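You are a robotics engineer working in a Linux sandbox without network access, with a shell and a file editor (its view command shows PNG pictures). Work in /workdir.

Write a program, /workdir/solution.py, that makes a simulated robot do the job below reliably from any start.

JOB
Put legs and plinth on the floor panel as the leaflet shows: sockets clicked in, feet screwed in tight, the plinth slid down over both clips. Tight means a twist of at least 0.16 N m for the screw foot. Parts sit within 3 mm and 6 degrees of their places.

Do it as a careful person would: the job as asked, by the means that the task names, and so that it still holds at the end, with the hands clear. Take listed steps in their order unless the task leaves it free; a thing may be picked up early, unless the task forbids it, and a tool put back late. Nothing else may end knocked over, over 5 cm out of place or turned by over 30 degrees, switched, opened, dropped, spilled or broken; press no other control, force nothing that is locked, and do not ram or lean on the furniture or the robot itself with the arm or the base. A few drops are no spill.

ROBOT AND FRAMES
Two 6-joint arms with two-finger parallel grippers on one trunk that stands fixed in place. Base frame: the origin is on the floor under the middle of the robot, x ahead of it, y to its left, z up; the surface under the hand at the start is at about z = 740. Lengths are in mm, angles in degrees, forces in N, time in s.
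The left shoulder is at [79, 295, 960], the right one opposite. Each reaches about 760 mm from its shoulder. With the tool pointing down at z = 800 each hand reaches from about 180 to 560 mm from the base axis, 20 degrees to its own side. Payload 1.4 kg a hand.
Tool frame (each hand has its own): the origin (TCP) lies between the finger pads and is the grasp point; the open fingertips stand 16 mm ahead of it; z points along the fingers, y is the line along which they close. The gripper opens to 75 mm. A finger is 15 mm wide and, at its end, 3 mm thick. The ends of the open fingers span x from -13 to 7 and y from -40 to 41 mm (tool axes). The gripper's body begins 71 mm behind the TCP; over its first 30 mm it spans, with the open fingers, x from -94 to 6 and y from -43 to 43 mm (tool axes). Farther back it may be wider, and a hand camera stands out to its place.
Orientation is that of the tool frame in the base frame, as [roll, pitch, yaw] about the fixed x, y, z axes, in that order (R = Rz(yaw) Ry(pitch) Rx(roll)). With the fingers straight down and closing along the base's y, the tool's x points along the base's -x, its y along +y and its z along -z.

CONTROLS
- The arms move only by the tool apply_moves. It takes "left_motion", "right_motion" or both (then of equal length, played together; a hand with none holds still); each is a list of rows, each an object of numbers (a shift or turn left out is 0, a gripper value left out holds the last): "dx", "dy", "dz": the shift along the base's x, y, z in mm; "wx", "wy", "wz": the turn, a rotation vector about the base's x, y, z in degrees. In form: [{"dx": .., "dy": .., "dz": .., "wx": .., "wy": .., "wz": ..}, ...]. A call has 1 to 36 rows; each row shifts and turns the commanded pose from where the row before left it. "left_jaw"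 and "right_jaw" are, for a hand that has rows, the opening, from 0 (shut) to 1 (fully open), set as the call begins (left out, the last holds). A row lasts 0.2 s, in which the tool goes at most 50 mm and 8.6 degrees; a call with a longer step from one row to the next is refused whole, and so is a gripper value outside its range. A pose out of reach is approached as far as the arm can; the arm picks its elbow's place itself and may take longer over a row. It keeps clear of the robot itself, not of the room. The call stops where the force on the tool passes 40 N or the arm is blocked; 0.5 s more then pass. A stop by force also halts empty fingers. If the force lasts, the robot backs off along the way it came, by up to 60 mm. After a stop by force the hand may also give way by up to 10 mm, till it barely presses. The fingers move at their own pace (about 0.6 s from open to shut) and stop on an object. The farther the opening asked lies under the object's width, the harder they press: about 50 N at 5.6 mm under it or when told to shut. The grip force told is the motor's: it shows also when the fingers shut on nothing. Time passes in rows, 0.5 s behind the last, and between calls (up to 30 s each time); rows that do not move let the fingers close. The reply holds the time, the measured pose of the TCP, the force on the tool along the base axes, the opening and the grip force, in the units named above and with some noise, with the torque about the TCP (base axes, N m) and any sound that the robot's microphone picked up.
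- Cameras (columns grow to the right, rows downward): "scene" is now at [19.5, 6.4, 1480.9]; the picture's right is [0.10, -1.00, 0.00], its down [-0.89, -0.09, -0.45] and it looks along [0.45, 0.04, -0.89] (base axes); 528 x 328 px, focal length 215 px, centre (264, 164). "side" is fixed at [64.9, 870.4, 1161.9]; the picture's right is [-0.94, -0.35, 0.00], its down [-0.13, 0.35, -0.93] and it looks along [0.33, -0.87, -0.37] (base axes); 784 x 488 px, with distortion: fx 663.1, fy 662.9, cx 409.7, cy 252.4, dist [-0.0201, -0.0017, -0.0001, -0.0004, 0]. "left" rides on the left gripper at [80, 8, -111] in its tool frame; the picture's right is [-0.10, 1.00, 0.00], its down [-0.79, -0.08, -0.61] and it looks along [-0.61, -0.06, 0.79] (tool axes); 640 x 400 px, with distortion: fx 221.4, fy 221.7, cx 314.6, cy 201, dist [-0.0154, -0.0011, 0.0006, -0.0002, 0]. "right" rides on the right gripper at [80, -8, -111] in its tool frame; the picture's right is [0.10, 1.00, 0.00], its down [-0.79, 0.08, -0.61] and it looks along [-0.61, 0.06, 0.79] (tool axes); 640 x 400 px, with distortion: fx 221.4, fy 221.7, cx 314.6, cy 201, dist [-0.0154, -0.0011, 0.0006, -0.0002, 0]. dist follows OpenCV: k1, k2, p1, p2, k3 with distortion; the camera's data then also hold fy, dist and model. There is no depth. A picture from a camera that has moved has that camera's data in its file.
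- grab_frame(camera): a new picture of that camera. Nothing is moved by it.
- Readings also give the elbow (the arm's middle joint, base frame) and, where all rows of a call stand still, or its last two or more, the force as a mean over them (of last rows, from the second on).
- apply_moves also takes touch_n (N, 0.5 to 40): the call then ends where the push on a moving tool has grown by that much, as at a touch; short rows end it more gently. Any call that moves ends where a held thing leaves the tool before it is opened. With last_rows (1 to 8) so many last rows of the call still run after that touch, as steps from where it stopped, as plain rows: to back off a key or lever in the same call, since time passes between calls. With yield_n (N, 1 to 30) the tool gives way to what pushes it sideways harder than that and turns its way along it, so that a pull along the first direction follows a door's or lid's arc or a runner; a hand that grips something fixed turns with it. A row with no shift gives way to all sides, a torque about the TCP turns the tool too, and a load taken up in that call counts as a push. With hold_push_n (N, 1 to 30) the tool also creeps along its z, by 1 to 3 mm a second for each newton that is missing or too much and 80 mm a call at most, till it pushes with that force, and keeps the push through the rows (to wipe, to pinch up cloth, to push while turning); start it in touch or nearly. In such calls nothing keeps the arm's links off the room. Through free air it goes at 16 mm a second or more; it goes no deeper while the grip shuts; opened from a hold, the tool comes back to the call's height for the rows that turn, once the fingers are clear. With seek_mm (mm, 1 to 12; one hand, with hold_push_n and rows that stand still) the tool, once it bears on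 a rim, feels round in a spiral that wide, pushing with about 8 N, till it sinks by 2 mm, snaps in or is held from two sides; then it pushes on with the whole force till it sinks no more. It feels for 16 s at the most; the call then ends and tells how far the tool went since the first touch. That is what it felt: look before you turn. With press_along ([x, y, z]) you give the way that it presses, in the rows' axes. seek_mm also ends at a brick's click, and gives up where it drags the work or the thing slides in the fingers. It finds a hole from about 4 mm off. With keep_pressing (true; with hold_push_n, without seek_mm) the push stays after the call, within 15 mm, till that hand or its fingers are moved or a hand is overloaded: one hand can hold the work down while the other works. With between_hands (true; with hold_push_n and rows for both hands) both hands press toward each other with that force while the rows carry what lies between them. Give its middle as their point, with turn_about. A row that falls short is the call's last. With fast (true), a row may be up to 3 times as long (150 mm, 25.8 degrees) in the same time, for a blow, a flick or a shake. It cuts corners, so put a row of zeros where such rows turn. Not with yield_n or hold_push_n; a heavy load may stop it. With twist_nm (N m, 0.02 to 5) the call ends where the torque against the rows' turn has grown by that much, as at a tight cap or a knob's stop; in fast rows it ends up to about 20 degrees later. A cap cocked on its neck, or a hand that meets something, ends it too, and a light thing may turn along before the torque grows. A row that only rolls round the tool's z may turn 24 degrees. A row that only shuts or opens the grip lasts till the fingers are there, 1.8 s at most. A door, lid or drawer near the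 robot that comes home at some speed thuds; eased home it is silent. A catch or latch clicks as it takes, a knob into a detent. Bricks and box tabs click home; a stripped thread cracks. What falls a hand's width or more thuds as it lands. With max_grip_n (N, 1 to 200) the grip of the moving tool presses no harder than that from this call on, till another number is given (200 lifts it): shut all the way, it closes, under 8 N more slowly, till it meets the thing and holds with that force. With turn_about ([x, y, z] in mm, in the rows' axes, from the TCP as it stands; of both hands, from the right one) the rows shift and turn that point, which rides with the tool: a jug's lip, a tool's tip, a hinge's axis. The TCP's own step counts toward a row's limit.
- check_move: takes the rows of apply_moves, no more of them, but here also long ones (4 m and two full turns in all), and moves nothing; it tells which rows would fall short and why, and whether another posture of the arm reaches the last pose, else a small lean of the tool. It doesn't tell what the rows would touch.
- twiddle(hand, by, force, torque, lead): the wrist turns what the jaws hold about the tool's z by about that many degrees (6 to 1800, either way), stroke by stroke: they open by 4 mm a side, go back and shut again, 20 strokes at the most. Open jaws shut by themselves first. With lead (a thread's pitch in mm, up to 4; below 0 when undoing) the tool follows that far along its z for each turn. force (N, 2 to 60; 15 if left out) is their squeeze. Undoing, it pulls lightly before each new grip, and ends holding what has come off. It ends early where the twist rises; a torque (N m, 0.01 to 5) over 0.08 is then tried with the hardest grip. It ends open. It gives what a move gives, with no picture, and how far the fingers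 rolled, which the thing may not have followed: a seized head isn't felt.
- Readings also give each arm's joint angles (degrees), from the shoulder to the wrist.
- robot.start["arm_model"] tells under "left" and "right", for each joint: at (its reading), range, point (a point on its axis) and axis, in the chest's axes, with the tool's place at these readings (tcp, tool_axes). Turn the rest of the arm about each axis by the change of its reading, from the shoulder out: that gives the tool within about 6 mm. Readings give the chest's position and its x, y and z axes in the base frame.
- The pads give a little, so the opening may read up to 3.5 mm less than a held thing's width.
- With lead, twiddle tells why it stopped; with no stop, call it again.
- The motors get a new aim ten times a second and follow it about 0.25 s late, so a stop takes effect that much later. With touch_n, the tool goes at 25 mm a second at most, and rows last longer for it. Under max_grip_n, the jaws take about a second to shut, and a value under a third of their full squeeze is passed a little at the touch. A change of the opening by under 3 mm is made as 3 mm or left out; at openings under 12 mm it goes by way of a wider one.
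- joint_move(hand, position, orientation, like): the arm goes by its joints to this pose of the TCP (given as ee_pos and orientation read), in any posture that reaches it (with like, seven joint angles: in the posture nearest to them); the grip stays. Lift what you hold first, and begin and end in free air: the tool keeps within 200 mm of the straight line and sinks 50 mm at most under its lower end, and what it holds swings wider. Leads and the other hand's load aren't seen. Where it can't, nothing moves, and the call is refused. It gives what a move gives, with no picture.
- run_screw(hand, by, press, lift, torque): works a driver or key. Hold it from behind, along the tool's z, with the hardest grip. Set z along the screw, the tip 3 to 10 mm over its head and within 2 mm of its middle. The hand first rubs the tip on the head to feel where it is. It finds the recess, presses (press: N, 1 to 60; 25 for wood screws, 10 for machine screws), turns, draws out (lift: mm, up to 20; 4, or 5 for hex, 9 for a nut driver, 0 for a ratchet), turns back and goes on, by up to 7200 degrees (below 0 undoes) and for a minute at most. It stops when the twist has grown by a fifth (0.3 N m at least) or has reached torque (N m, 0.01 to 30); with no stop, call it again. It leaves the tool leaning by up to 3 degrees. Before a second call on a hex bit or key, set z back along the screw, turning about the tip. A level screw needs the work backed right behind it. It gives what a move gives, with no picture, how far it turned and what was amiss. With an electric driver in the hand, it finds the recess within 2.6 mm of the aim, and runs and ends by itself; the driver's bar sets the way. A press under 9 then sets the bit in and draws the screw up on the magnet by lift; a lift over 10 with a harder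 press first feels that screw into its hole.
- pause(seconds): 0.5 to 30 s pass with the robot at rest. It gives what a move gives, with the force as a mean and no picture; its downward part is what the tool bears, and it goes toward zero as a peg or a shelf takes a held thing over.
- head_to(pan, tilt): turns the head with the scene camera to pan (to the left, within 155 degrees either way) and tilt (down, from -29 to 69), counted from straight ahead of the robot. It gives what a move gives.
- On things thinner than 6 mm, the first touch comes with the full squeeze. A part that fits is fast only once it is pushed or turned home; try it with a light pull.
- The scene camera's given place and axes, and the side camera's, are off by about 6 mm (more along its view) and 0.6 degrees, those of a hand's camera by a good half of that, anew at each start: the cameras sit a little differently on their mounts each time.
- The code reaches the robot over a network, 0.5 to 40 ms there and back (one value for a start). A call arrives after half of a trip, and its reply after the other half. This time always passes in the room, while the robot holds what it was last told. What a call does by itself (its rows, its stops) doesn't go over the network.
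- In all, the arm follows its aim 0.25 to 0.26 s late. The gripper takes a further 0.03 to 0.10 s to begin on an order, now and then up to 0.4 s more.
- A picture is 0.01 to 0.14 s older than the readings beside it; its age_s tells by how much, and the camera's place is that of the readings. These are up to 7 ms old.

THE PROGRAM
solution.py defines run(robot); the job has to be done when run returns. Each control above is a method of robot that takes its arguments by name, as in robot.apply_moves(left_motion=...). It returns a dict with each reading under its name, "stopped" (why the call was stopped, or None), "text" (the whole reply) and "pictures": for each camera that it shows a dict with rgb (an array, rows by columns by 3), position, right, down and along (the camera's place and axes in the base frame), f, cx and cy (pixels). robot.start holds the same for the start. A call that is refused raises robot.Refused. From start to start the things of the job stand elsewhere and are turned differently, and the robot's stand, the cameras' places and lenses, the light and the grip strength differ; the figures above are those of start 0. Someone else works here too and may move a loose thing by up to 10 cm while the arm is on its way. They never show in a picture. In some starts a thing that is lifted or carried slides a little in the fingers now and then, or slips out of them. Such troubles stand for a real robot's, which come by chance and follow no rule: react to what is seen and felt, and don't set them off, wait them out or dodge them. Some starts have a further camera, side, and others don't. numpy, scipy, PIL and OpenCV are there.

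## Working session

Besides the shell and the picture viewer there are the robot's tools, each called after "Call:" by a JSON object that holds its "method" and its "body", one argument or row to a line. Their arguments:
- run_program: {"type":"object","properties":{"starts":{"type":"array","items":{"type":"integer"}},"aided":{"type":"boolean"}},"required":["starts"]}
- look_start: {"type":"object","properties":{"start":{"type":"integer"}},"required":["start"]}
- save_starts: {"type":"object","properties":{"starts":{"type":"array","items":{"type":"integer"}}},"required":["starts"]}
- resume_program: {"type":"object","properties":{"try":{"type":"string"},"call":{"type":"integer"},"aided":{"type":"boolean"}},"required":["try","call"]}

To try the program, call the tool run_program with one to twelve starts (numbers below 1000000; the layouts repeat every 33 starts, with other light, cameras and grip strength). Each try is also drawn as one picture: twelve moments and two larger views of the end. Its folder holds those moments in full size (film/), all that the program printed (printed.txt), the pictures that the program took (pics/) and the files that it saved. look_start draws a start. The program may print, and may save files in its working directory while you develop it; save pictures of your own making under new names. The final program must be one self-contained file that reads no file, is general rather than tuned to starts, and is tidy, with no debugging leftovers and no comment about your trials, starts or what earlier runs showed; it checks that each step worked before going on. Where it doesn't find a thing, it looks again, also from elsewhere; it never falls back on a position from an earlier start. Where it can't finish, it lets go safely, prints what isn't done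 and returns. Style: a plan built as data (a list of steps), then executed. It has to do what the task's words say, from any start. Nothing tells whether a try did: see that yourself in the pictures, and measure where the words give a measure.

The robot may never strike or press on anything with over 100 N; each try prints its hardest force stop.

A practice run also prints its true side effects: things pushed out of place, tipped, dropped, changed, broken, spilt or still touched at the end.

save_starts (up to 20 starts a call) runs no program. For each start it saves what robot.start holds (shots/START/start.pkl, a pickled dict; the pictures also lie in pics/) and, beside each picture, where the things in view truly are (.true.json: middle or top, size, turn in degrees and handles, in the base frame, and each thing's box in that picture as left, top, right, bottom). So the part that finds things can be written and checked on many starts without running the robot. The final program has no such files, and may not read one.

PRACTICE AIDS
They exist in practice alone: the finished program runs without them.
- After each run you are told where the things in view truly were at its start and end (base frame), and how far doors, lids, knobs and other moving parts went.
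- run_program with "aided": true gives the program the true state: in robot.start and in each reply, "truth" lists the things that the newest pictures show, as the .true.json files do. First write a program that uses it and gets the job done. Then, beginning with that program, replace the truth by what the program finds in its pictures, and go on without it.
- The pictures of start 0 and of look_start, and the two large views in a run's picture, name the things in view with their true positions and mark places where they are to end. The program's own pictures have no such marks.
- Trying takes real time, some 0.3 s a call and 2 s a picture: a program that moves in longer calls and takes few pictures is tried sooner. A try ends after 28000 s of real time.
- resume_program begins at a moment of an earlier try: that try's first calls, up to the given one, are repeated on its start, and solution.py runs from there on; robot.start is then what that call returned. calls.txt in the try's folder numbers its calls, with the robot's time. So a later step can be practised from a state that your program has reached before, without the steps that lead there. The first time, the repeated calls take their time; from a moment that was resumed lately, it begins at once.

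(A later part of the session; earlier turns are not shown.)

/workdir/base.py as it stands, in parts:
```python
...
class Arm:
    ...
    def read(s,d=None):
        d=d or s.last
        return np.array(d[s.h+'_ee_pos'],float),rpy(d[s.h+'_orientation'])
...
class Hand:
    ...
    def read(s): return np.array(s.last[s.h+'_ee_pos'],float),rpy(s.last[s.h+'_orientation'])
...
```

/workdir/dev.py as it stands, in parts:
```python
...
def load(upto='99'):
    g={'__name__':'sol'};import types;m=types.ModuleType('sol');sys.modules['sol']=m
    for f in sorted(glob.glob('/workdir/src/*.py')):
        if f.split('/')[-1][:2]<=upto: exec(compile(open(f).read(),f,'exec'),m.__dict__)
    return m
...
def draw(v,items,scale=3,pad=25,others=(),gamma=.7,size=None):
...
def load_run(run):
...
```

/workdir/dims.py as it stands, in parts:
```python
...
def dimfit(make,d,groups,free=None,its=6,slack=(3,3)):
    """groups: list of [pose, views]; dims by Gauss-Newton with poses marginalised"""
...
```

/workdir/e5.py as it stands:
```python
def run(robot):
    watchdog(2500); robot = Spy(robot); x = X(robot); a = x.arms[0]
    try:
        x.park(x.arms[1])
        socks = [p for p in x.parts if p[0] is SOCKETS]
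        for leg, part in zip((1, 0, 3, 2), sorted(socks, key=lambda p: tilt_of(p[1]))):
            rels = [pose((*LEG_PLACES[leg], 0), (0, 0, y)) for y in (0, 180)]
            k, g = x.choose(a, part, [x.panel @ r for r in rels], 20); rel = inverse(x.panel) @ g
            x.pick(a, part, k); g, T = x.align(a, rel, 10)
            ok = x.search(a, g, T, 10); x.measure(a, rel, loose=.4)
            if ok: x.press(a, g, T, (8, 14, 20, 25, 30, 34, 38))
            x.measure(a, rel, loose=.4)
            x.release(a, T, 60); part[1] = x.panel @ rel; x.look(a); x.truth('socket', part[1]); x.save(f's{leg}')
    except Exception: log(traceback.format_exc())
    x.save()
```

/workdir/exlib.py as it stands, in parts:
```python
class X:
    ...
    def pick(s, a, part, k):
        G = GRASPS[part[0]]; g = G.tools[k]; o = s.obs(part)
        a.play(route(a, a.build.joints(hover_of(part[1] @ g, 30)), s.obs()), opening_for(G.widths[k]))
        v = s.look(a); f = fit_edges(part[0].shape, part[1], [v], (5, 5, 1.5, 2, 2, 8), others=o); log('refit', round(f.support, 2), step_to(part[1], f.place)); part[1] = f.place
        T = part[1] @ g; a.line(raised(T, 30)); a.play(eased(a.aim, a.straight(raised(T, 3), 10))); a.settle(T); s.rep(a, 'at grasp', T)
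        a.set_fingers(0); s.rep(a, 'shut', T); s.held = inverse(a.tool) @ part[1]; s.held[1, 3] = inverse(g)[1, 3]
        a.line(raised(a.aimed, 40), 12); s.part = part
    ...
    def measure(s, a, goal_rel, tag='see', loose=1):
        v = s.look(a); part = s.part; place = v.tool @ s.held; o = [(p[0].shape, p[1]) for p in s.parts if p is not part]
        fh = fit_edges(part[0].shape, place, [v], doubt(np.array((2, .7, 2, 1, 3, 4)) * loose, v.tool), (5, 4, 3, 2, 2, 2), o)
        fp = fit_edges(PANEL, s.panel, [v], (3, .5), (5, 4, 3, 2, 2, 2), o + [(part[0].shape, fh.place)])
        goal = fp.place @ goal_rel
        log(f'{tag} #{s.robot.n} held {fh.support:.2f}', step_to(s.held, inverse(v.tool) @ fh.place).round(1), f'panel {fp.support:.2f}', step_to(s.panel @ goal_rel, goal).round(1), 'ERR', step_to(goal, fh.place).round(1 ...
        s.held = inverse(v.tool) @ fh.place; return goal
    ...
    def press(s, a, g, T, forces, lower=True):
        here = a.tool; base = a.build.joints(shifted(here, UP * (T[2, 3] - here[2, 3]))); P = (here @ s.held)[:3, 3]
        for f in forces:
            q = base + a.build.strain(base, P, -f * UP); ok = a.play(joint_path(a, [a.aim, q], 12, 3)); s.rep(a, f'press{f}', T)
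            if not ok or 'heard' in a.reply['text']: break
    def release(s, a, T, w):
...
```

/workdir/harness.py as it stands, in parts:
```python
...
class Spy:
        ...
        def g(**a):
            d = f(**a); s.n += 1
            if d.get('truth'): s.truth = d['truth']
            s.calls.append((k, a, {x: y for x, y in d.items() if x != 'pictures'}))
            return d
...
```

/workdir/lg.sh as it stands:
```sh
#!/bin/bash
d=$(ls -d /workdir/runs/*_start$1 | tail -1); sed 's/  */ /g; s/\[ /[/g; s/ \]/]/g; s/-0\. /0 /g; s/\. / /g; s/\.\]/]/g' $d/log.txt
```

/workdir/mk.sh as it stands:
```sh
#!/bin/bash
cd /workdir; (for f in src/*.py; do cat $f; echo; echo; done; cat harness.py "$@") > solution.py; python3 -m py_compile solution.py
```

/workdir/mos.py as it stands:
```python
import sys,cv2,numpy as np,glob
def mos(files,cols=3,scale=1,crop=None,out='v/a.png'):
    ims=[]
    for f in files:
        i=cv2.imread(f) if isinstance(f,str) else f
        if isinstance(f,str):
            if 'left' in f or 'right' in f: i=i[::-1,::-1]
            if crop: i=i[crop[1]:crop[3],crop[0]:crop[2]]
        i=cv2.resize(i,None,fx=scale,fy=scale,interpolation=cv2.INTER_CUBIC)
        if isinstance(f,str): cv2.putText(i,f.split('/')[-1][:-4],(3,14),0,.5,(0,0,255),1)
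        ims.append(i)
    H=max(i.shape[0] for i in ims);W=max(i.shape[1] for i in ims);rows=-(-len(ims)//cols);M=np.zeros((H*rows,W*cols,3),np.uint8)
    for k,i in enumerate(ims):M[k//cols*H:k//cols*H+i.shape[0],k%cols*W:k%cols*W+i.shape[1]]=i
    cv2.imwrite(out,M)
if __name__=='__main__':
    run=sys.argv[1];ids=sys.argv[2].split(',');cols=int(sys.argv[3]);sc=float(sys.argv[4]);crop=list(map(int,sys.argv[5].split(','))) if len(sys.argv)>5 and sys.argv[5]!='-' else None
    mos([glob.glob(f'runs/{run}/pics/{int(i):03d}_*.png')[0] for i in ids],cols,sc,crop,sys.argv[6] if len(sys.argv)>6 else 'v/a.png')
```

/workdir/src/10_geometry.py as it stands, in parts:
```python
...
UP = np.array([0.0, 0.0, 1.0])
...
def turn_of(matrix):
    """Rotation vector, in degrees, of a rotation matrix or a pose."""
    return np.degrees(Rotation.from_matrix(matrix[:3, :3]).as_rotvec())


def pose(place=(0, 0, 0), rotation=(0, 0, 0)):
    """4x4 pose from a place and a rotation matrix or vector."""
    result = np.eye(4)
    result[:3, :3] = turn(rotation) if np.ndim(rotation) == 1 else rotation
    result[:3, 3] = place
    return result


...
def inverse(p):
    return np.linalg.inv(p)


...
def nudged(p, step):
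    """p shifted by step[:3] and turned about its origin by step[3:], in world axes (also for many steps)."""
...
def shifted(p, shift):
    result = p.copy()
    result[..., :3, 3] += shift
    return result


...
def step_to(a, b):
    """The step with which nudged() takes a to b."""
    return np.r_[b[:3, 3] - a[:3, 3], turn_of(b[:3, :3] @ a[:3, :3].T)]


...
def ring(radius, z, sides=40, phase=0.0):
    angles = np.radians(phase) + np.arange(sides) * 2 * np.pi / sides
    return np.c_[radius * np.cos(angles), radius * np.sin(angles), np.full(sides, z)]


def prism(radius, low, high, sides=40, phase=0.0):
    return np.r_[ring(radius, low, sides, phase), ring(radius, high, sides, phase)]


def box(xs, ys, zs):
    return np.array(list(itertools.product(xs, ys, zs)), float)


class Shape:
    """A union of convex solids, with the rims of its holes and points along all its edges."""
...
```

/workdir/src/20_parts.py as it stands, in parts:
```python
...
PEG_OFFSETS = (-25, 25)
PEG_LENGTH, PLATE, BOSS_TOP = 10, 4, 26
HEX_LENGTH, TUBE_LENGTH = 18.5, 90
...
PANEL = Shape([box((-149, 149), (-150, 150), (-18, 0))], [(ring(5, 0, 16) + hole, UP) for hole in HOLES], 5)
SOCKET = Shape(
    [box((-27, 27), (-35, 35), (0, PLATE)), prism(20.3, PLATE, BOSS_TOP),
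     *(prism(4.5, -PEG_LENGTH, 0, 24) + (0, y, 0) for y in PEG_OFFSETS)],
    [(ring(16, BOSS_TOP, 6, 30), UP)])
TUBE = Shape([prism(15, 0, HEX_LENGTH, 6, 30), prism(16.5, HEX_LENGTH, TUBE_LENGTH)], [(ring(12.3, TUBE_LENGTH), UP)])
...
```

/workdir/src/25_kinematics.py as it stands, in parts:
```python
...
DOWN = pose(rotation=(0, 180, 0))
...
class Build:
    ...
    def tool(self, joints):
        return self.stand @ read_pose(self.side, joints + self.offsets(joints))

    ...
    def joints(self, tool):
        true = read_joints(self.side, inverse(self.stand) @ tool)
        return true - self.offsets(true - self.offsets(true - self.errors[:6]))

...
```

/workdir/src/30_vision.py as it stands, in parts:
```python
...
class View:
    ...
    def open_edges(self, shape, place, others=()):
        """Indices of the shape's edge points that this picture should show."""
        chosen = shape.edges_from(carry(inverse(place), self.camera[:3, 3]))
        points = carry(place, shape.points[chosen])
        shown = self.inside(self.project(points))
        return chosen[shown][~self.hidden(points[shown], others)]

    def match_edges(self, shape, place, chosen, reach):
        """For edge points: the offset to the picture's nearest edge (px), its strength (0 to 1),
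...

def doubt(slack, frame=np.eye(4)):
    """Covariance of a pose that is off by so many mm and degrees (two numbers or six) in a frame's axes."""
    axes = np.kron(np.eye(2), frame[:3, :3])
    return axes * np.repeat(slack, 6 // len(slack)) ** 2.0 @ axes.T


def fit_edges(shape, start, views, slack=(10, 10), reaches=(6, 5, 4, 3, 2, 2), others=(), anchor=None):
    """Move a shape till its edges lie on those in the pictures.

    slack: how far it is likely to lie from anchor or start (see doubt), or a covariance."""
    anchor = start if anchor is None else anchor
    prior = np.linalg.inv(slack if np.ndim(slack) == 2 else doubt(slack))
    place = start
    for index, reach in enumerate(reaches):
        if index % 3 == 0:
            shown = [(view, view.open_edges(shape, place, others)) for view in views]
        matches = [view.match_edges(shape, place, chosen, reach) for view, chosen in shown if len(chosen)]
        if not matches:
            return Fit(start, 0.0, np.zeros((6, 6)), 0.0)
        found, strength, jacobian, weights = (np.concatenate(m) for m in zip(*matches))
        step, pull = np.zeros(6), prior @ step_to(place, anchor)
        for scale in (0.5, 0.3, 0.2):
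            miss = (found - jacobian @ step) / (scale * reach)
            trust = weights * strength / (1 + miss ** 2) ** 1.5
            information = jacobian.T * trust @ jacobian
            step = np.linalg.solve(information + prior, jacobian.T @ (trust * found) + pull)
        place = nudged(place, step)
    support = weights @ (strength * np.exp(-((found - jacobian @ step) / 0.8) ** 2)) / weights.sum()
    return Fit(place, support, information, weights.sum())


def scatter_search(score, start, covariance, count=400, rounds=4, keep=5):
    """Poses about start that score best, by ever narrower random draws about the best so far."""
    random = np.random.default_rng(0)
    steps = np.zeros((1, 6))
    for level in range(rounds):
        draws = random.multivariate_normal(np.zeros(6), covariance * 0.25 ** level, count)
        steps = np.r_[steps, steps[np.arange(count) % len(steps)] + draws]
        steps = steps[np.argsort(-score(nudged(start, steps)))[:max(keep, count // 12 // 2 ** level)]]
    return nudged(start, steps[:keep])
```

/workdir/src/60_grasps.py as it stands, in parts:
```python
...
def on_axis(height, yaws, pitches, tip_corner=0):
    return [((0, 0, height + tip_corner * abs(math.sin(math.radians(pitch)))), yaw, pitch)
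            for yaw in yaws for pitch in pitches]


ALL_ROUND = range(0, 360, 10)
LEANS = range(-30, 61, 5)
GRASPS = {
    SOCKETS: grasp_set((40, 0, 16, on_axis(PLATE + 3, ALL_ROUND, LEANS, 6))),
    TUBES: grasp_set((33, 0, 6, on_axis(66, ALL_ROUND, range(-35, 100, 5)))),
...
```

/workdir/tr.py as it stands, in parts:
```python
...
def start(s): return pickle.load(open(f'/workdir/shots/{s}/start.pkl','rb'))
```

```bash
cd /workdir; ./lg.sh 32 | cut -c1-220 | grep -v "^at grasp\|^shut\|^unload\|^open" | sed 's/ lag \[[^]]*\]//; s/ T \[[^]]*\]//'
```

```text
choose socket 3.8723529913380066 144 [7.8 -13.83 60.69]
refit 0.53 [0.11 1.81 -0.37 0.64 -0.37 -0.9]
see #11 held 0.23 [1.6 0.3 -0.1 -0.2 4.3 -0.7] panel 0.86 [0.8 -1.2 0 0.1 0.1 -0.2] ERR [-2.7 4.1 27 3.5 2.8 0.9]
see #13 held 0.26 [0.1 0 -0.3 0 0.1 -3.5] panel 0.84 [0.8 -0.1 0.8 0.2 0 -0.1] ERR [-1.3 2.2 13.1 -0.1 1.3 3.4]
hover #15 [-0.2 -1.7 15.7 -0.1 -0.1 -0.5] F [3.1 -3.1 -1.4] o 36.6
touch #16 [-0.2 -2.6 12.8 -0.3 -0.4 -0.5] F [-0.8 0.4 -0.2] o 36.6
load #17 [-0.4 -1.3 8.1 -0.1 -0.3 -0.4] F [1.9 -0.5 1.1] o 36.6
star7,0 #18 [-0.7 -2 7.1 0 -0.4 -0.7] F [-3.4 2.6 1.3] o 36.5
see #19 held 0.28 [0.5 0.1 -0.2 0 -0.3 -1.9] panel 0.83 [-0.9 -1.2 -0.1 0.3 0.1 -0.2] ERR [-0.3 0.4 7.9 -0.9 -0.3 1.3]
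press8 #20 [-0.1 -0.1 5.2 0.2 -0.9 -0.5] F [-2.3 2.3 12.3] o 36.5
press14 #21 [-1.2 -0.4 4.2 0.4 -0.8 -0.7] F [-0.3 0 15] o 36.5
press20 #22 [-1.7 0.4 2.6 0.9 -0.8 -0.6] F [-0.3 -0.7 20.9] o 36.5
press25 #23 [-4.4 2 0 1.3 -0.5 -0.6] F [-1.8 0.9 25] o 36.5
press30 #24 [-6.6 4 -6.3 1.9 -0.3 -0.6] F [0.2 -0.3 28.5] o 36.5
press34 #25 [-0.8 -1.6 5.8 0.8 -2 -0.4] F [-0.2 -2.4 3.4] o 36.5 stopped in row 1 (left hand): the arm was blocked; the commanded pose is now the measured one
see #26 held 0.29 [0.2 0.1 -0.2 0 -0.4 -0.3] panel 0.83 [0 -0.2 -0.2 0.3 0 -0.1] ERR [-0.5 0.5 7 -0.4 -2 1.8]
 TRUE [438.0, -51.0, 774.0] 96.0 8 [750.0, 798.0] ([360.0, 50.0, 749.0], -90.0)
SAVE s1 31
choose socket 3.2147527910930487 244 [-0.93 -0.39 47.25]
refit 0.63 [0.38 1.49 -1.28 0.65 -0.46 0.09]
see #42 held 0.39 [-0.1 1.7 -2.3 0.7 -0.4 5.4] panel 0.58 [0.4 -0.9 -0.4 -0.1 -0.1 -0.2] ERR [-4.9 8.3 20.8 -0.4 2 -4.8]
see #44 held 0.48 [0.2 0.2 -0.5 0 -0.2 4.7] panel 0.85 [0.8 -0.7 -0.6 -0.2 -0.1 -0.1] ERR [-6.1 5.8 12.9 -0.2 1.5 -4.9]
hover #46 [0.1 0 11.7 0.2 0 0.3] F [3.3 -0.3 2.2] o 40.3
touch #47 [0.1 0.2 11.2 0.2 0 0.3] F [0.7 -1.1 2.9] o 40.3
load #48 [0.4 0.1 10.5 0.2 0 0.6] F [-0.2 0.5 4.4] o 40.2
star7,0 #49 [1.3 0.3 9.8 0.5 -0.6 0.5] F [-1.1 0.8 4.3] o 40.1
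star10,0 #50 [1.8 0.5 9.3 0.4 -0.4 0.1] F [-2 0.7 2.9] o 39.8
star10,3 #51 [2.2 -0.4 9 0.2 -0.2 3] F [0.5 0.6 4] o 39.7
star10,-3 #52 [2.4 1.5 9.3 0.8 -0.3 -2.9] F [0.9 -0.5 4.3] o 39.7
star13,0 #53 [2.5 0.5 9.3 0.6 -0.3 0.4] F [2.7 -0.2 5.6] o 39.7
star13,5 #54 [2.3 -2.7 8.3 0.2 -0.1 6.9] F [0.8 -1.1 4.2] o 39.7
star13,-5 #55 [2.8 1.6 9.1 0.2 -0.1 -4.8] F [2.2 0.6 4.6] o 39.7
see #56 held 0.46 [0.6 0.1 0.1 -0.1 3.1 4.3] panel 0.66 [-0.4 -2.1 0.4 0.1 -0.2 -1.8] ERR [2.9 3.6 8 1.3 2.7 -7.3]
see #57 held 0.50 [0.5 0 -0.2 -0.1 0.7 2.9] panel 0.66 [-0.4 -2.1 0.4 0.1 -0.2 -1.8] ERR [2.5 3.8 8.3 1.6 3.4 -10.2]
 TRUE [443.0, 158.0, 773.0] -103.0 8 [750.0, 796.0] ([357.0, 52.0, 749.0], -92.0)
SAVE s0 62
choose socket 4.432705229515266 50 [6.45 -6.91 31.92]
refit 0.52 [-0.42 2.38 -1.44 -0.63 -1.14 -0.82]
see #73 held 0.20 [0.6 0.7 0.3 0.4 -2.6 -0.5] panel 0.33 [0.5 0.2 -0.5 -0.1 -0.7 -0.4] ERR [-4.1 7.3 17.4 -0.3 1.8 0.5]
see #75 held 0.20 [0.1 0 0.1 0 0.4 0.1] panel 0.33 [-0.4 0.2 -0.8 -0.1 -0.8 -0.4] ERR [-4.3 7 10.4 1.6 0.2 -0.1]
hover #77 [0.7 -1.1 11.5 0.3 -0.3 -0.1] F [0.7 -0.7 -0.6] o 36.3
touch #78 [1.2 -0.8 11.2 0.2 -0.3 0] F [0 0.4 1.8] o 36.3
load #79 [0.1 -0.8 10.8 0.1 -0.2 -0] F [0.1 -0.3 3.3] o 36.3
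star7,0 #80 [0.5 -0.5 10.7 -0.1 0.3 0.1] F [0 -0.1 3.1] o 36.3
star10,0 #81 [1 -1.7 10.6 0 0.1 0.2] F [-0.3 -0.6 2.7] o 36.3
star10,3 #82 [1.5 0.4 11 0.4 -0.1 3.3] F [0.4 1 4.5] o 36.3
star10,-3 #83 [1 -0.3 10.6 0.2 0.4 -2.9] F [0.4 -1.6 3.9] o 36.3
star13,0 #84 [-1 1.7 10.6 0.5 0.6 0.3] F [0.9 0.9 5.7] o 36.3
star13,5 #85 [-0.9 0.4 10.5 0.2 0.5 5.1] F [-0.2 1 6.1] o 36.3
star13,-5 #86 [-0.1 -0.6 10.5 0.1 0.3 -5] F [-0.6 0 5.2] o 36.3
see #87 held 0.28 [0.8 0.2 1.1 0.1 2.3 -1.7] panel 0.76 [-5.6 4.4 0.6 -0.4 -0.4 -1] ERR [3.3 -2.3 7.7 2.8 -0.3 -2.9]
see #88 held 0.32 [0.1 0.2 0.2 0 0.3 -0.9] panel 0.76 [-5.6 4.4 0.6 -0.4 -0.4 -1] ERR [3.5 -2.4 7.5 3.3 0 -2.1]
 TRUE [260.0, -46.0, 776.0] 95.0 0 [758.0, 794.0] ([357.0, 52.0, 749.0], -92.0)
SAVE s3 93
choose socket 4.303266429882627 177 [-11.66 12 90.58]
refit 0.41 [-1.56 0.8 -1.17 1.23 0.48 0.66]
see #104 held 0.43 [1.4 1.8 2.3 -0.2 5 2] panel 0.68 [0.7 3.1 -0.4 0.1 -0.4 -2.1] ERR [-6.9 5.9 14.4 6.7 0.5 0.1]
see #106 held 0.43 [-0.2 0.1 0.3 0 0.2 0.1] panel 0.74 [1.2 4.2 -0.2 0 -0.2 -1.9] ERR [-7.8 5.5 9.1 2.2 0.6 -0.1]
hover #108 [1.7 -0.5 12.7 -0.1 -0.1 -0.1] F [-0.3 -0.3 -0.2] o 41.5
touch #109 [3.1 -2.2 11 -0.5 -0.8 -0.2] F [-0.1 0.3 0.2] o 41.5
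load #110 [2.3 -1 9.3 -0.3 -0.5 -0.2] F [-0.1 -0.4 1.6] o 41.5
star7,0 #111 [0.9 1 9.2 0.2 -0.4 0] F [-0.7 1 4.2] o 41.5
star10,0 #112 [1.7 -2.9 6.8 -0.6 -0.1 0] F [-0.1 -0.8 0.5] o 41.5
see #113 held 0.43 [-0.1 0 0.1 -0.1 -0.1 -0] panel 0.74 [1.4 4.4 -0.4 0.1 -0.3 -1.9] ERR [0.2 -1.8 6.8 -0.9 -0.1 0.1]
press8 #114 [0.9 -3.9 3 -0.3 0.1 -0] F [-0.9 0.7 24.9] o 41.5
press14 #115 [-2 -1.2 -0.4 0.4 0.5 0.1] F [-1.7 0.9 30] o 41.5
press20 #116 [-3.2 -2.2 -5.4 0.5 0.5 0.4] F [-2.1 -1.3 27] o 41.5 heard: snap
see #117 held 0.40 [0.3 0 0.1 0 2.2 0.7] panel 0.40 [-1.9 0.5 -0.2 0.2 -0.6 -1.4] ERR [-1.7 3.5 -5.9 2.2 0.6 -0.6]
 TRUE [260.0, 161.0, 766.0] 88.0 0 [748.0, 784.0] ([357.0, 52.0, 749.0], -92.0)
SAVE s2 122
SAVE state 122
```

```bash
cd /workdir; cat > t16.py <<'EOF'
from dev import *
arms,st,V=load_run('013_start32');N={v[1]:w for v,w in zip(st['views'],V)};print(list(N))
ims=[]
for n,sv in ((13,'s1'),(44,'s0'),(75,'s3'),(106,'s2')):
    v=N[n];h=pickle.load(open(f'runs/013_start32/{sv}.pkl','rb'))['held']
    ims.append(draw(v,[(SOCKET,v.tool@h)],size=500,pad=15,gamma=.6)); print(h[:3,3],turn_of(DOWN@h),turn_of(v.tool@h))
for n in (13,44,75,106): ims.append(np.ascontiguousarray(cv2.resize(N[n].image[::-1,::-1,::-1].astype(np.uint8),(500,312))))
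mos(ims,4,.8)
EOF
python3 t16.py
```

```text
[3, 11, 13, 19, 26, 31, 33, 42, 44, 56, 57, 62, 64, 73, 75, 87, 88, 93, 95, 104, 106, 113, 117, 122]
[ 4.96  0.47 22.81] [ -7.3   17.73 -33.18] [ -1.84   0.31 -84.47]
[-1.99  2.09 20.82] [ -1.51   2.12 -77.25] [  -3.14    4.74 -102.05]
[ 7.49  1.19 25.65] [ 4.33 30.57 22.53] [  3.69   3.28 -88.19]
[ 4.53  2.01 29.22] [ 0.78 17.84 -2.7 ] [  3.24   3.47 -92.51]
```

View /workdir/v/a.png

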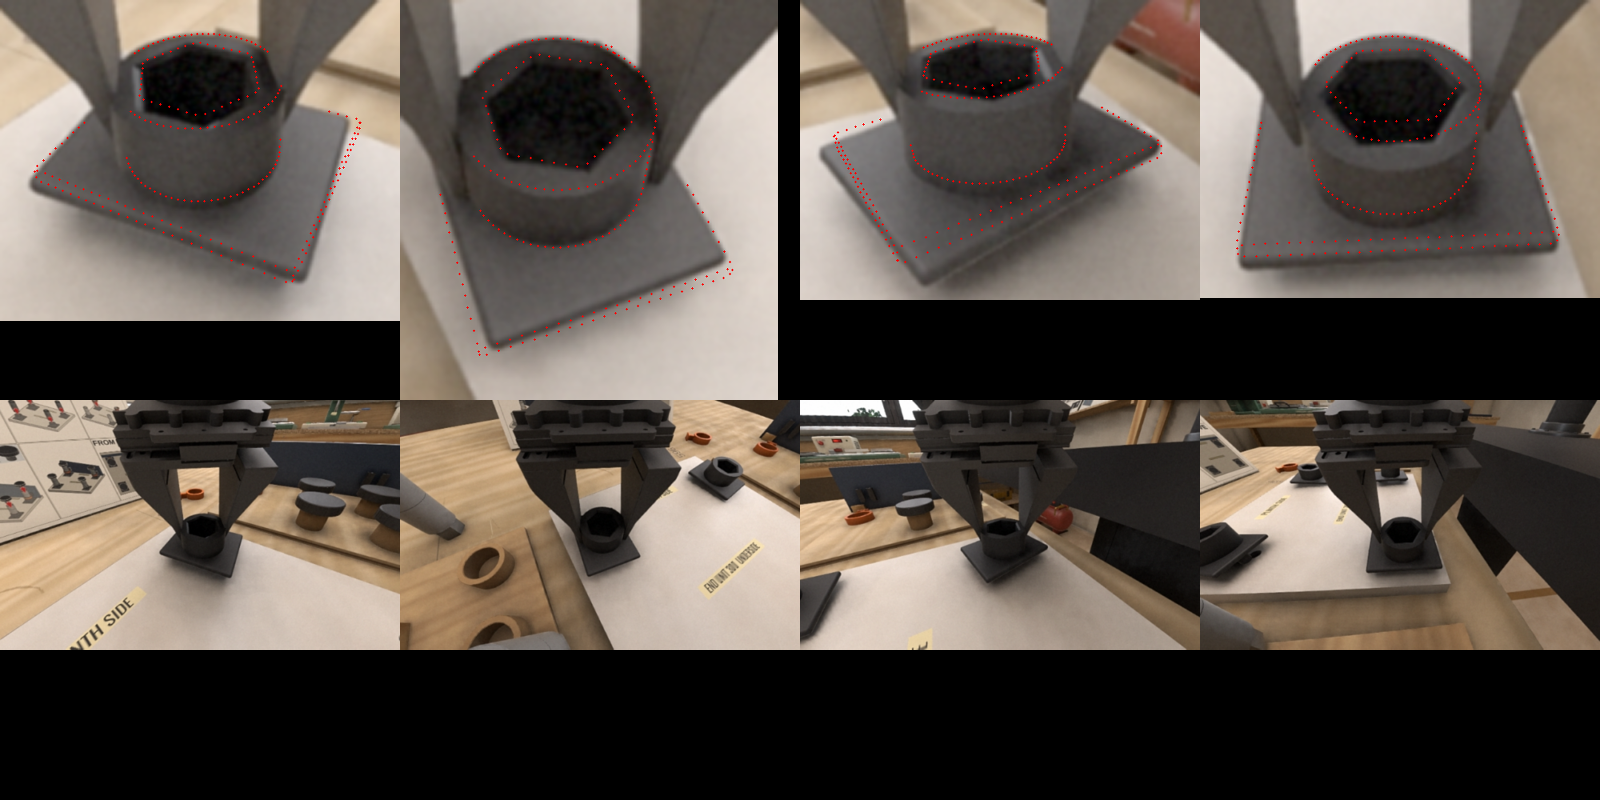

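```bash
cd /workdir; cat > t17.py <<'EOF'
from dims import *
D=[]
arms,st,V=load_run('013_start32');N={v[1]:w for v,w in zip(st['views'],V)}
for ns,sv in (((13,19,26),'s1'),((44,56),'s0'),((75,87),'s3'),((106,113,117),'s2')):
    h=pickle.load(open(f'runs/013_start32/{sv}.pkl','rb'))['held']
    for n in ns: D.append((N[n],N[n].tool@h))
def multi(shape,start,v,cov,n=40):
    r=np.random.default_rng(0);c=pose((0,0,12));F=[fit_edges(shape,nudged(start@c,s)@inverse(c),[v],(6,10),(5,4,3,2,2,2)) for s in r.multivariate_normal(np.zeros(6),cov,n)]
    return sorted(F,key=lambda f:-f.support)
def socket(a,b,t,R,h,hx,lo=0):
    return Shape([box((-a,a),(-b,b),(lo,t)),prism(R,t,h)],[(ring(hx,h,6,30),UP)])
G=[];ims=[]
for v,T in D:
    t=time.time();F=multi(SOCKET,T,v,doubt((2,1,2,3,7,6),v.tool));h=inverse(v.tool)@F[0].place;print(np.array([f.support for f in F[:8]]),h[:3,3],turn_of(DOWN@h),turn_of(F[0].place),round(time.time()-t,1));G.append([F[0].place,[v]])
d=dimfit(socket,dict(a=27,b=35,t=4,R=20.3,h=26,hx=16),G,['a','t','R','h','hx'])
mos([draw(g[1][0],[(socket(**d),g[0])],size=500,pad=15,gamma=.6) for g in [G[i] for i in (0,2,3,5,7,9)]],3)
EOF
python3 t17.py
```

```text
[0.6  0.59 0.59 0.59 0.59 0.51 0.5  0.47] [ 5.38  1.15 22.35] [ -3.44  14.28 -27.49] [ -0.7   -4.54 -78.28] 0.4
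[0.59 0.59 0.59 0.59 0.58 0.56 0.54 0.54] [ 5.07  0.97 22.43] [ -3.62  13.12 -27.71] [ -0.3   -6.98 -82.64] 0.4
[0.61 0.61 0.61 0.59 0.58 0.56 0.55 0.49] [ 4.78  0.89 22.59] [ -3.82  12.47 -27.99] [  1.08  -8.22 -82.76] 0.5
[0.61 0.61 0.61 0.61 0.61 0.61 0.61 0.61] [-3.01  2.1  20.84] [  1.36  -0.89 -74.42] [ -0.79   1.01 -99.26] 0.4
[0.58 0.58 0.57 0.57 0.57 0.57 0.55 0.55] [-3.86  2.36 22.4 ] [ -0.4    1.4  -77.86] [  -0.32    2.88 -102.59] 0.5
[0.51 0.47 0.46 0.45 0.45 0.44 0.44 0.43] [10.18  1.92 23.17] [ 7.21 25.58 30.8 ] [  0.01  -0.46 -79.55] 0.5
[0.51 0.51 0.51 0.47 0.46 0.46 0.46 0.46] [10.23  1.98 23.08] [ 7.13 25.56 30.53] [ -1.39  -1.49 -84.69] 0.5
[0.54 0.53 0.51 0.48 0.45 0.45 0.44 0.44] [ 4.69  2.15 27.78] [-0.34  6.83 -2.42] [ -6.35  -4.34 -92.19] 0.4
[0.55 0.55 0.55 0.55 0.55 0.49 0.49 0.48] [ 4.68  2.09 27.82] [-0.46  6.84 -2.46] [ -8.02  -7.1  -92.09] 0.5
[0.62 0.62 0.62 0.62 0.62 0.62 0.62 0.6 ] [ 5.9   2.1  27.66] [-0.47 12.59 -3.14] [ -3.15  -1.34 -92.48] 0.4
{'a': 26.83, 'b': 35.0, 't': 3.87, 'R': 21.13, 'h': 25.5, 'hx': 16.92} sd [0.04 0.06 0.03 0.06 0.04] sup [0.67 0.68 0.7  0.66 0.67 0.62 0.59 0.7 ] 0.6754248878484983
```

```bash
cd /workdir; ./lg.sh 32 | grep "^press" | cut -c1-170; python3 - <<'EOF'
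from dev import *
for run,ns in (('013_start32',(23,24,25)),('010_start0',(22,23))):
  st=pickle.load(open(f'runs/{run}/state.pkl','rb'))
  for n in ns:
    c=st['calls'][n-1];r=np.array([list(x.values()) for x in c[1]['left_motion']]);print(n,len(r),r.sum(0),c[2]['time'],c[2]['left_joint angles'],c[2]['left_ee_pos'],c[2]['stopped'])
EOF
```

```text
press8 #20 [-0.1 -0.1 5.2 0.2 -0.9 -0.5] lag [-21.5 17.1 -37.1 4 5.1 -0.1] F [-2.3 2.3 12.3] T [0.06 -0.32 0.11] o 36.5
press14 #21 [-1.2 -0.4 4.2 0.4 -0.8 -0.7] lag [-36 31.8 -57.9 7 8.5 0.2] F [-0.3 0 15] T [0.09 -0.18 0.09] o 36.5
press20 #22 [-1.7 0.4 2.6 0.9 -0.8 -0.6] lag [-51.9 46.1 -76.2 9.6 11.9 0.3] F [-0.3 -0.7 20.9] T [0.16 -0.33 0.14] o 36.5
press25 #23 [-4.4 2 0 1.3 -0.5 -0.6] lag [-63.2 57.3 -88.8 11.8 14.5 0.4] F [-1.8 0.9 25] T [0.1 -0.38 0.08] o 36.5
press30 #24 [-6.6 4 -6.3 1.9 -0.3 -0.6] lag [-75.2 68.4 -96.5 13.7 17 0.6] F [0.2 -0.3 28.5] T [0.07 -0.44 0.08] o 36.5
press34 #25 [-0.8 -1.6 5.8 0.8 -2 -0.4] lag [0 0 0 0 0 0] F [-0.2 -2.4 3.4] T [0.04 -0.09 0.03] o 36.5 stopped in row 1 (left hand): the arm was blocked; the commanded po
press8 #114 [0.9 -3.9 3 -0.3 0.1 -0] lag [-12.2 11.4 -11 1.5 2.1 0.2] F [-0.9 0.7 24.9] T [0.15 0.06 -0.06] o 41.5
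press14 #115 [-2 -1.2 -0.4 0.4 0.5 0.1] lag [-18.2 15.3 -12.9 2.3 3.3 0] F [-1.7 0.9 30] T [0.14 -0.02 0.03] o 41.5
press20 #116 [-3.2 -2.2 -5.4 0.5 0.5 0.4] lag [-25.9 22.9 -12.8 3.5 5.1 -0.2] F [-2.1 -1.3 27] T [0.3 -0.2 0.2] o 41.5 heard: snap
23 3 [-14.56  13.15 -15.32   2.68   2.94   0.01] 40.7 [43.4, 55.1, 0.0, 68.4, 37.1, 87.3, -11.3] [433.5, -51.6, 784.5] None
24 2 [-14.92  13.52 -13.95   2.68   2.94   0.02] 41.6 [43.5, 55.6, 0.0, 68.8, 36.9, 87.7, -11.2] [431.2, -49.6, 778.2] None
25 2 [-12.16  11.04 -10.16   2.15   2.35   0.02] 42.3 [43.6, 54.5, 0.0, 68.3, 36.4, 88.1, -11.1] [437.2, -55.2, 790.4] stopped in row 1 (left hand): the arm was blocked; the commanded pose is now the measured one
22 4 [-20.67  21.63 -31.4    5.4    4.31   0.25] 53.5 [37.4, 74.9, 0.0, 33.1, 48.5, 64.6, -36.0] [497.9, -95.3, 780.6] None
23 4 [-22.19  22.87 -27.76   5.42   4.29   0.05] 55.4 [36.9, 75.1, 0.0, 33.3, 47.8, 62.7, -35.4] [497.9, -96.3, 779.4] stopped in row 4 (left hand): the arm was blocked; the commanded pose is now the measured one
```

```bash
cd /workdir; python3 - <<'EOF'
s=open('src/30_vision.py').read()
s=s.replace('''def fit_edges(shape, start, views, slack=(10, 10), reaches=(6, 5, 4, 3, 2, 2), others=(), anchor=None):
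    """Move a shape till its edges lie on those in the pictures.

    slack: how far it is likely to lie from anchor or start (see doubt), or a covariance."""
    anchor = start if anchor is None else anchor
    prior = np.linalg.inv(slack if np.ndim(slack) == 2 else doubt(slack))
    place = start
    for index, reach in enumerate(reaches):
        if index % 3 == 0:
            shown = [(view, view.open_edges(shape, place, others)) for view in views]
        matches = [view.match_edges(shape, place, chosen, reach) for view, chosen in shown if len(chosen)]
''','''def fit_edges(shape, start, views, slack=(10, 10), reaches=(6, 5, 4, 3, 2, 2), others=(), anchor=None, edges=None):
    """Move a shape till its edges lie on those in the pictures.

    slack: how far it is likely to lie from anchor or start (see doubt), or a covariance."""
    anchor = start if anchor is None else anchor
    prior = np.linalg.inv(slack if np.ndim(slack) == 2 else doubt(slack))
    place = start
    for index, reach in enumerate(reaches):
        if index % 3 == 0:
            shown = edges or [view.open_edges(shape, place, others) for view in views]
        matches = [view.match_edges(shape, place, some, reach) for view, some in zip(views, shown) if len(some)]
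''')
s=s.replace('''def scatter_search(''','''def locate(shape, guess, views, covariance, others=(), tries=30):
    """The best of many fits that start from all about a guess."""
    weight = np.linalg.inv(covariance)

    def merit(fit):
        step = step_to(guess, fit.place)
        return fit.support - 0.004 * step @ weight @ step

    edges = [view.open_edges(shape, guess, others) for view in views]
    steps = np.random.default_rng(0).multivariate_normal(np.zeros(6), covariance, tries)
    fits = [fit_edges(shape, start, views, covariance, (5, 4, 3, 2), anchor=guess, edges=edges)
            for start in [guess, *nudged(guess, steps)]]
    fits = sorted(fits, key=merit)[-3:]
    return max((fit_edges(shape, f.place, views, covariance, (3, 2, 2, 2), others, guess) for f in fits), key=merit)


def scatter_search(''')
s=s.replace('''def doubt(slack, frame=np.eye(4)):
    """Covariance of a pose that is off by so many mm and degrees (two numbers or six) in a frame's axes."""
    axes = np.kron(np.eye(2), frame[:3, :3])
''','''def doubt(slack, frame=np.eye(4), lever=(0, 0, 0)):
    """Covariance of a pose that is off by so many mm and degrees (two numbers or six) in a frame's axes.

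    lever: from the point that it turns about to its origin."""
    axes = np.kron(np.eye(2), frame[:3, :3])
    axes[:3, 3:] = np.radians(np.cross(frame[:3, :3].T, lever)).T
''')
open('src/30_vision.py','w').write(s)
s=open('src/20_parts.py').read()
s=s.replace('''[box((-27, 27), (-35, 35), (0, PLATE)), prism(20.3, PLATE, BOSS_TOP),''','''[box((-26.5, 26.5), (-34.5, 34.5), (0.1, PLATE - 0.1)), prism(20.8, PLATE - 0.1, BOSS_TOP),''').replace("ring(16, BOSS_TOP, 6, 30)","ring(16.7, BOSS_TOP, 6, 30)").replace("PEG_LENGTH, PLATE, BOSS_TOP = 10, 4, 26","PEG_LENGTH, PLATE, BOSS_TOP = 10, 4, 25.3")
open('src/20_parts.py','w').write(s)
s=open('src/60_grasps.py').read()
s=s.replace("(40, 0, 16, on_axis(PLATE + 3, ALL_ROUND, LEANS, 6))","(38, 0, 16, on_axis(PLATE + 3, range(30, 360, 60), LEANS, 6))")
open('src/60_grasps.py','w').write(s)
s=open('exlib.py').read()
s=s.replace("""fh = fit_edges(part[0].shape, place, [v], doubt(np.array((2, .7, 2, 1, 3, 4)) * loose, v.tool), (5, 4, 3, 2, 2, 2), o)
        fp = fit_edges(PANEL, s.panel, [v], (3, .5), (5, 4, 3, 2, 2, 2), o + [(part[0].shape, fh.place)])""","""fh = locate(part[0].shape, place, [v], doubt(np.array((3, 1.5, 3, 2, 7, 6)) * loose, v.tool, place[:3, 3] - v.tool[:3, 3] - 8 * v.tool[:3, 2]), o)
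        fp = locate(PANEL, s.panel, [v], doubt((4, 4, 2, .4, .4, 1.2)), o + [(part[0].shape, fh.place)], 16)""")
s=s.replace("f = fit_edges(part[0].shape, part[1], [v], (5, 5, 1.5, 2, 2, 8), others=o)","f = locate(part[0].shape, part[1], [v], doubt((4, 4, 1.5, 2, 2, 6)), o)")
s=s.replace("base = a.build.joints(shifted(here, UP * (T[2, 3] - here[2, 3])))","base = a.joints")
s=s.replace("if not ok or 'heard' in a.reply['text']: break","if not ok or 'heard' in a.reply['text'] or np.linalg.norm(step_to(a.tool, a.aimed)[:3]) > 122: break")
open('exlib.py','w').write(s)
EOF
./mk.sh exlib.py e5.py; cat > lg2.sh <<'EOF'
#!/bin/bash
./lg.sh $1 | cut -c1-220 | grep -v "^at grasp\|^shut\|^unload\|^open\|^touch" | sed 's/ lag \[[^]]*\]//; s/ T \[[^]]*\]//'
EOF
chmod +x lg2.sh
```

```text
(no output)
```

Call:
{"method": "run_program", "body": {
  "starts": [32],
  "aided": true
}}

```text
start 32: the program ran to its end; ended at 193 s after 111 calls; force stops 0; side effects: none; picture: runs/014_start32/film.png
truly, at the start (base frame, mm): floor panel middle [360.0, 50.0, 749.0], turned -90.0 degrees; leg tube middle [215.0, 382.0, 794.0], turned 129.0 degrees; plinth clip middle [575.0, -206.0, 747.0], turned 137.0 degrees; leg tube middle [370.0, 242.0, 794.0], turned -81.0 degrees; plinth clip middle [457.0, -293.0, 756.0], turned 8.0 degrees; leg tube middle [376.0, 305.0, 794.0], turned 161.0 degrees; leg tube middle [553.0, 320.0, 785.0], turned -108.0 degrees; short plinth middle [353.0, -375.0, 799.0], turned 2.0 degrees; leg socket middle [340.0, 509.0, 758.0], turned -88.0 degrees; leg socket middle [503.0, 474.0, 763.0], turned -126.0 degrees; leg socket middle [356.0, 394.0, 767.0], turned -159.0 degrees; leg socket middle [447.0, 364.0, 768.0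], turned -13.0 degrees; screw foot middle [256.0, -197.0, 771.0], turned -88.0 degrees; screw foot middle [258.0, -284.0, 771.0], turned -88.0 degrees; screw foot middle [343.0, -195.0, 771.0], turned -88.0 degrees; screw foot middle [345.0, -282.0, 771.0], turned -88.0 degrees
truly, at the end (base frame, mm): floor panel middle [359.0, 53.0, 749.0], turned -90.0 degrees; leg tube middle [215.0, 382.0, 794.0], turned 129.0 degrees; plinth clip middle [575.0, -206.0, 747.0], turned 137.0 degrees; leg tube middle [370.0, 242.0, 794.0], turned -81.0 degrees; plinth clip middle [457.0, -293.0, 756.0], turned 8.0 degrees; leg tube middle [376.0, 305.0, 794.0], turned 161.0 degrees; leg tube middle [553.0, 320.0, 785.0], turned -108.0 degrees; short plinth middle [353.0, -375.0, 799.0], turned 2.0 degrees; leg socket middle [260.0, 159.0, 766.0], turned -90.0 degrees; leg socket middle [258.0, -51.0, 766.0], turned 90.0 degrees; leg socket middle [438.0, -53.0, 766.0], turned 90.0 degrees; leg socket middle [440.0, 157.0, 766.0], turned -90.0 degrees; screw foot middle [256.0, -197.0, 771.0], turned -88.0 degrees; screw foot middle [258.0, -284.0, 771.0], turned -88.0 degrees; screw foot middle [343.0, -195.0, 771.0], turned -88.0 degrees; screw foot middle [345.0, -282.0, 771.0], turned -88.0 degrees
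```

```bash
cd /workdir; ./lg2.sh 32
```

```text
choose socket 4.054813053455526 25 [6.52 -14.28 50.75]
refit 0.69 [-0.39 0.99 1.21 -0.35 0.37 0.01]
see #11 held 0.75 [0.6 1.7 -0.7 0.6 -0.2 0.3] panel 0.87 [1.6 -0.8 0 -0.1 0.1 -0.2] ERR [-2.3 4.3 26.1 0.2 0.6 -0.1]
see #13 held 0.73 [-0.1 -0.1 -0.1 0.2 -0.3 -0] panel 0.88 [1.1 -1.1 -0.1 -0.1 0.2 -0.4] ERR [-0.1 2.4 19.1 -0.6 0.1 -0.1]
hover #15 [-0.1 -0.5 11.9 0.1 0.3 -0.2] F [1.8 -1.8 -0.6] o 36.1
load #17 [-0.5 -0.5 9.3 0 0.1 0.1] F [0.2 -0.3 2.5] o 36.1
star7,0 #18 [-0.4 -0.8 6.8 0.1 0.1 0.1] F [-1 0.4 2.8] o 36.1
see #19 held 0.74 [0 0 0.2 -0.1 0.2 0.1] panel 0.87 [0.5 -1.2 -0.4 0 0.1 -0.4] ERR [-1.1 0.5 6.6 0.1 0.1 0.1]
press8 #20 [-0.7 -0.2 5.3 0 -0.1 0.2] F [1.3 -1.7 8.8] o 36.1
press14 #21 [-2.3 -0.5 3.6 0.1 0.1 0] F [-2.9 2.2 12.8] o 36.1
press20 #22 [-2.4 0.1 1.7 0.2 0.4 0.1] F [0.8 0.8 17.9] o 36.1
press25 #23 [-3.7 1.2 -3.7 0.2 0.6 0] F [1.4 -0.7 22.2] o 36.2 heard: snap
see #24 held 0.77 [0.2 0 -0.2 0 0.4 -0.1] panel 0.82 [-3.5 0.8 -5.2 0.5 0.6 -0.4] ERR [-0.7 0.8 1.3 0 0.3 0.1]
 TRUE [440.0, -55.0, 766.0] 90.0 0 [748.0, 784.0] ([360.0, 50.0, 749.0], -90.0)
SAVE s1 29
choose socket 3.4204751092932026 35 [-1.05 -0.14 77.25]
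refit 0.65 [-0.3 1.45 1.84 0.03 0.58 0.13]
see #38 held 0.66 [2.7 2.2 0.6 -0.1 -0.4 -0.3] panel 0.85 [-0.2 -0.6 -0.2 -0.1 0 -0.1] ERR [-0.9 3.1 29.6 0 -0.5 1]
see #40 held 0.64 [0 0 0 0 0.1 -0] panel 0.84 [-0.2 -0.6 0 -0.2 0 -0.1] ERR [0.5 1.1 17.6 0.2 0 0.6]
hover #41 [0 -0.6 13.9 0.2 0.5 -0.2] F [-2.1 1.4 0.5] o 36.1
load #43 [0.9 -0.4 8.8 0.2 0.2 -0.1] F [0.2 -0.7 3.6] o 36.1
star7,0 #44 [0.8 1.3 5.5 0.2 0 0.1] F [-3.8 1 1.8] o 36.1
see #45 held 0.64 [0 0 0 0 0.1 -0] panel 0.82 [-0.2 0.5 -0.2 -0.1 0 -0.1] ERR [0.4 0.1 5.8 0.2 0 0]
press8 #46 [0.9 0.8 4.8 0.4 0 0.1] F [-1.1 -0.1 7.4] o 36.1
press14 #47 [0.6 1.3 3.4 0.4 -0.2 0.2] F [0.8 -0.3 13] o 36.1
press20 #48 [0.5 1.7 -1.1 0.6 0.2 0.2] F [-3 1.1 15.6] o 36.1 heard: snap
see #49 held 0.65 [-0.1 0 -0.1 0.2 -0.4 -0] panel 0.83 [0.2 0.7 -2.1 0.1 0.2 0] ERR [0.3 0.2 0.9 0.2 -0.5 0.1]
 TRUE [440.0, 155.0, 766.0] -90.0 0 [748.0, 784.0] ([360.0, 50.0, 749.0], -90.0)
SAVE s0 54
choose socket 4.559980975011114 6 [2.08 -7.74 22.94]
refit 0.6 [-0.77 1.47 -0.2 -1.09 0.06 -0.39]
see #63 held 0.51 [-2 1.1 2.1 -0.6 -1.4 0.2] panel 0.88 [0.5 -0.9 1.3 0 -0.3 -0.1] ERR [-1.2 0 27 -1.5 0 0.6]
see #65 held 0.59 [1.5 0.9 -1.7 0.9 1.1 -0.2] panel 0.88 [0.2 -2 1.1 0.1 -0.2 -0.1] ERR [1.5 6.1 18.8 1.3 0.1 0.1]
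hover #67 [-0.3 0.2 10.1 -0.1 0.1 -0.1] F [0.5 -0.8 -0.2] o 36.2
load #69 [-0.6 0.3 9.6 -0.1 0 -0.1] F [0.6 -0.3 2.5] o 36.2
star7,0 #70 [-1.4 1.4 9.6 0 0.2 0.1] F [-1.8 2.4 2.2] o 36.2
star10,0 #71 [1.1 -1.9 7.7 -0.7 -0.1 0.2] F [1.2 -1.4 0.7] o 36.2
star10,3 #72 [-0.7 -1.8 9.1 -0.7 -0.1 2.7] F [1.1 0.2 0.9] o 36.2
star10,-3 #73 [-0.4 1.2 9.4 0.3 0 -2.8] F [0.4 0.5 1.8] o 36.1
star13,0 #74 [-0.7 0.8 7.4 0.1 0.3 -0.2] F [0.5 -1.7 1.1] o 36.1
see #75 held 0.58 [-0.1 0.1 -0.1 0.1 0.1 0.2] panel 0.88 [-2.1 0.3 0.2 0.1 -0.2 -0.6] ERR [0.4 0.6 8.3 0.1 0.1 0]
press8 #76 [-0.6 1.8 5.5 0.2 0 -0.2] F [0 -1.2 6.6] o 36.1
press14 #77 [-1 3.4 3.2 0.5 -0.1 -0] F [-0.1 -0.9 12.1] o 36.1
press20 #78 [-2.6 3.7 2 0.8 0.1 -0.2] F [0.4 -1.7 16.2] o 36.1
press25 #79 [-3.2 5.6 -0.7 1.3 0.2 -0.1] F [0.5 -1.3 19.9] o 36.1
press30 #80 [-3.5 7.2 -5.6 1.7 0.2 -0.3] F [0.9 -2.8 22.1] o 36.1 heard: snap
see #81 held 0.66 [0.3 -0.1 -0.4 0 -0.2 -0] panel 0.92 [1.7 -2.8 -0.9 0.2 0 1.4] ERR [-6.3 11.2 -3.2 1.2 -0.1 -2]
 TRUE [258.0, -51.0, 766.0] 90.0 0 [748.0, 785.0] ([359.0, 53.0, 749.0], -90.0)
SAVE s3 86
choose socket 4.826075695651928 35 [-17.54 -3.97 -59.48]
refit 0.63 [-0.91 2.26 0.21 1.87 0.07 0.31]
see #95 held 0.70 [-1.9 2.1 0.3 0 -0.2 0] panel 0.79 [0.7 2.9 0 -0.3 -0.1 -0.4] ERR [1.6 -2.4 28.3 -0.2 0 0.8]
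see #97 held 0.69 [0 0 0 0 0 0] panel 0.66 [0.8 2.7 0.4 -0.1 -0.1 -0.5] ERR [0.6 -0.7 18 -0.3 -0.1 0.5]
hover #98 [0.7 0.3 13.7 -0.1 0 -0.2] F [-0.7 0.4 -0.8] o 36.2
load #100 [1.5 -1.4 8.6 -0.3 0 -0.1] F [0.7 -0.1 3.3] o 36.2
star7,0 #101 [0.5 -1.2 6.3 -0.2 -0.1 -0.1] F [-0.9 0.1 1.9] o 36.2
see #102 held 0.68 [0 0 -0.1 0 0 0] panel 0.59 [0.6 2.2 0.2 0 0 -0.6] ERR [-0.2 0.3 6.5 -0.3 -0.3 0.1]
press8 #103 [1.8 -1.4 5.5 -0.6 -0.5 0.2] F [-0.1 0.8 5.8] o 36.2
press14 #104 [1.3 -2.2 4.5 -0.8 -0.5 0.1] F [-1 0.6 12.9] o 36.2
press20 #105 [1.2 -3.1 0 -0.8 -0.4 0] F [0.2 -0.4 15.1] o 36.2 heard: snap
see #106 held 0.69 [0 0 0 0.1 0.1 -0] panel 0.59 [1 -1.1 -0.4 -0.3 0 -0.5] ERR [-0.4 1.4 1 -0.6 -0.5 0.1]
 TRUE [260.0, 159.0, 766.0] -90.0 1 [748.0, 785.0] ([359.0, 53.0, 749.0], -90.0)
SAVE s2 111
SAVE state 111
```

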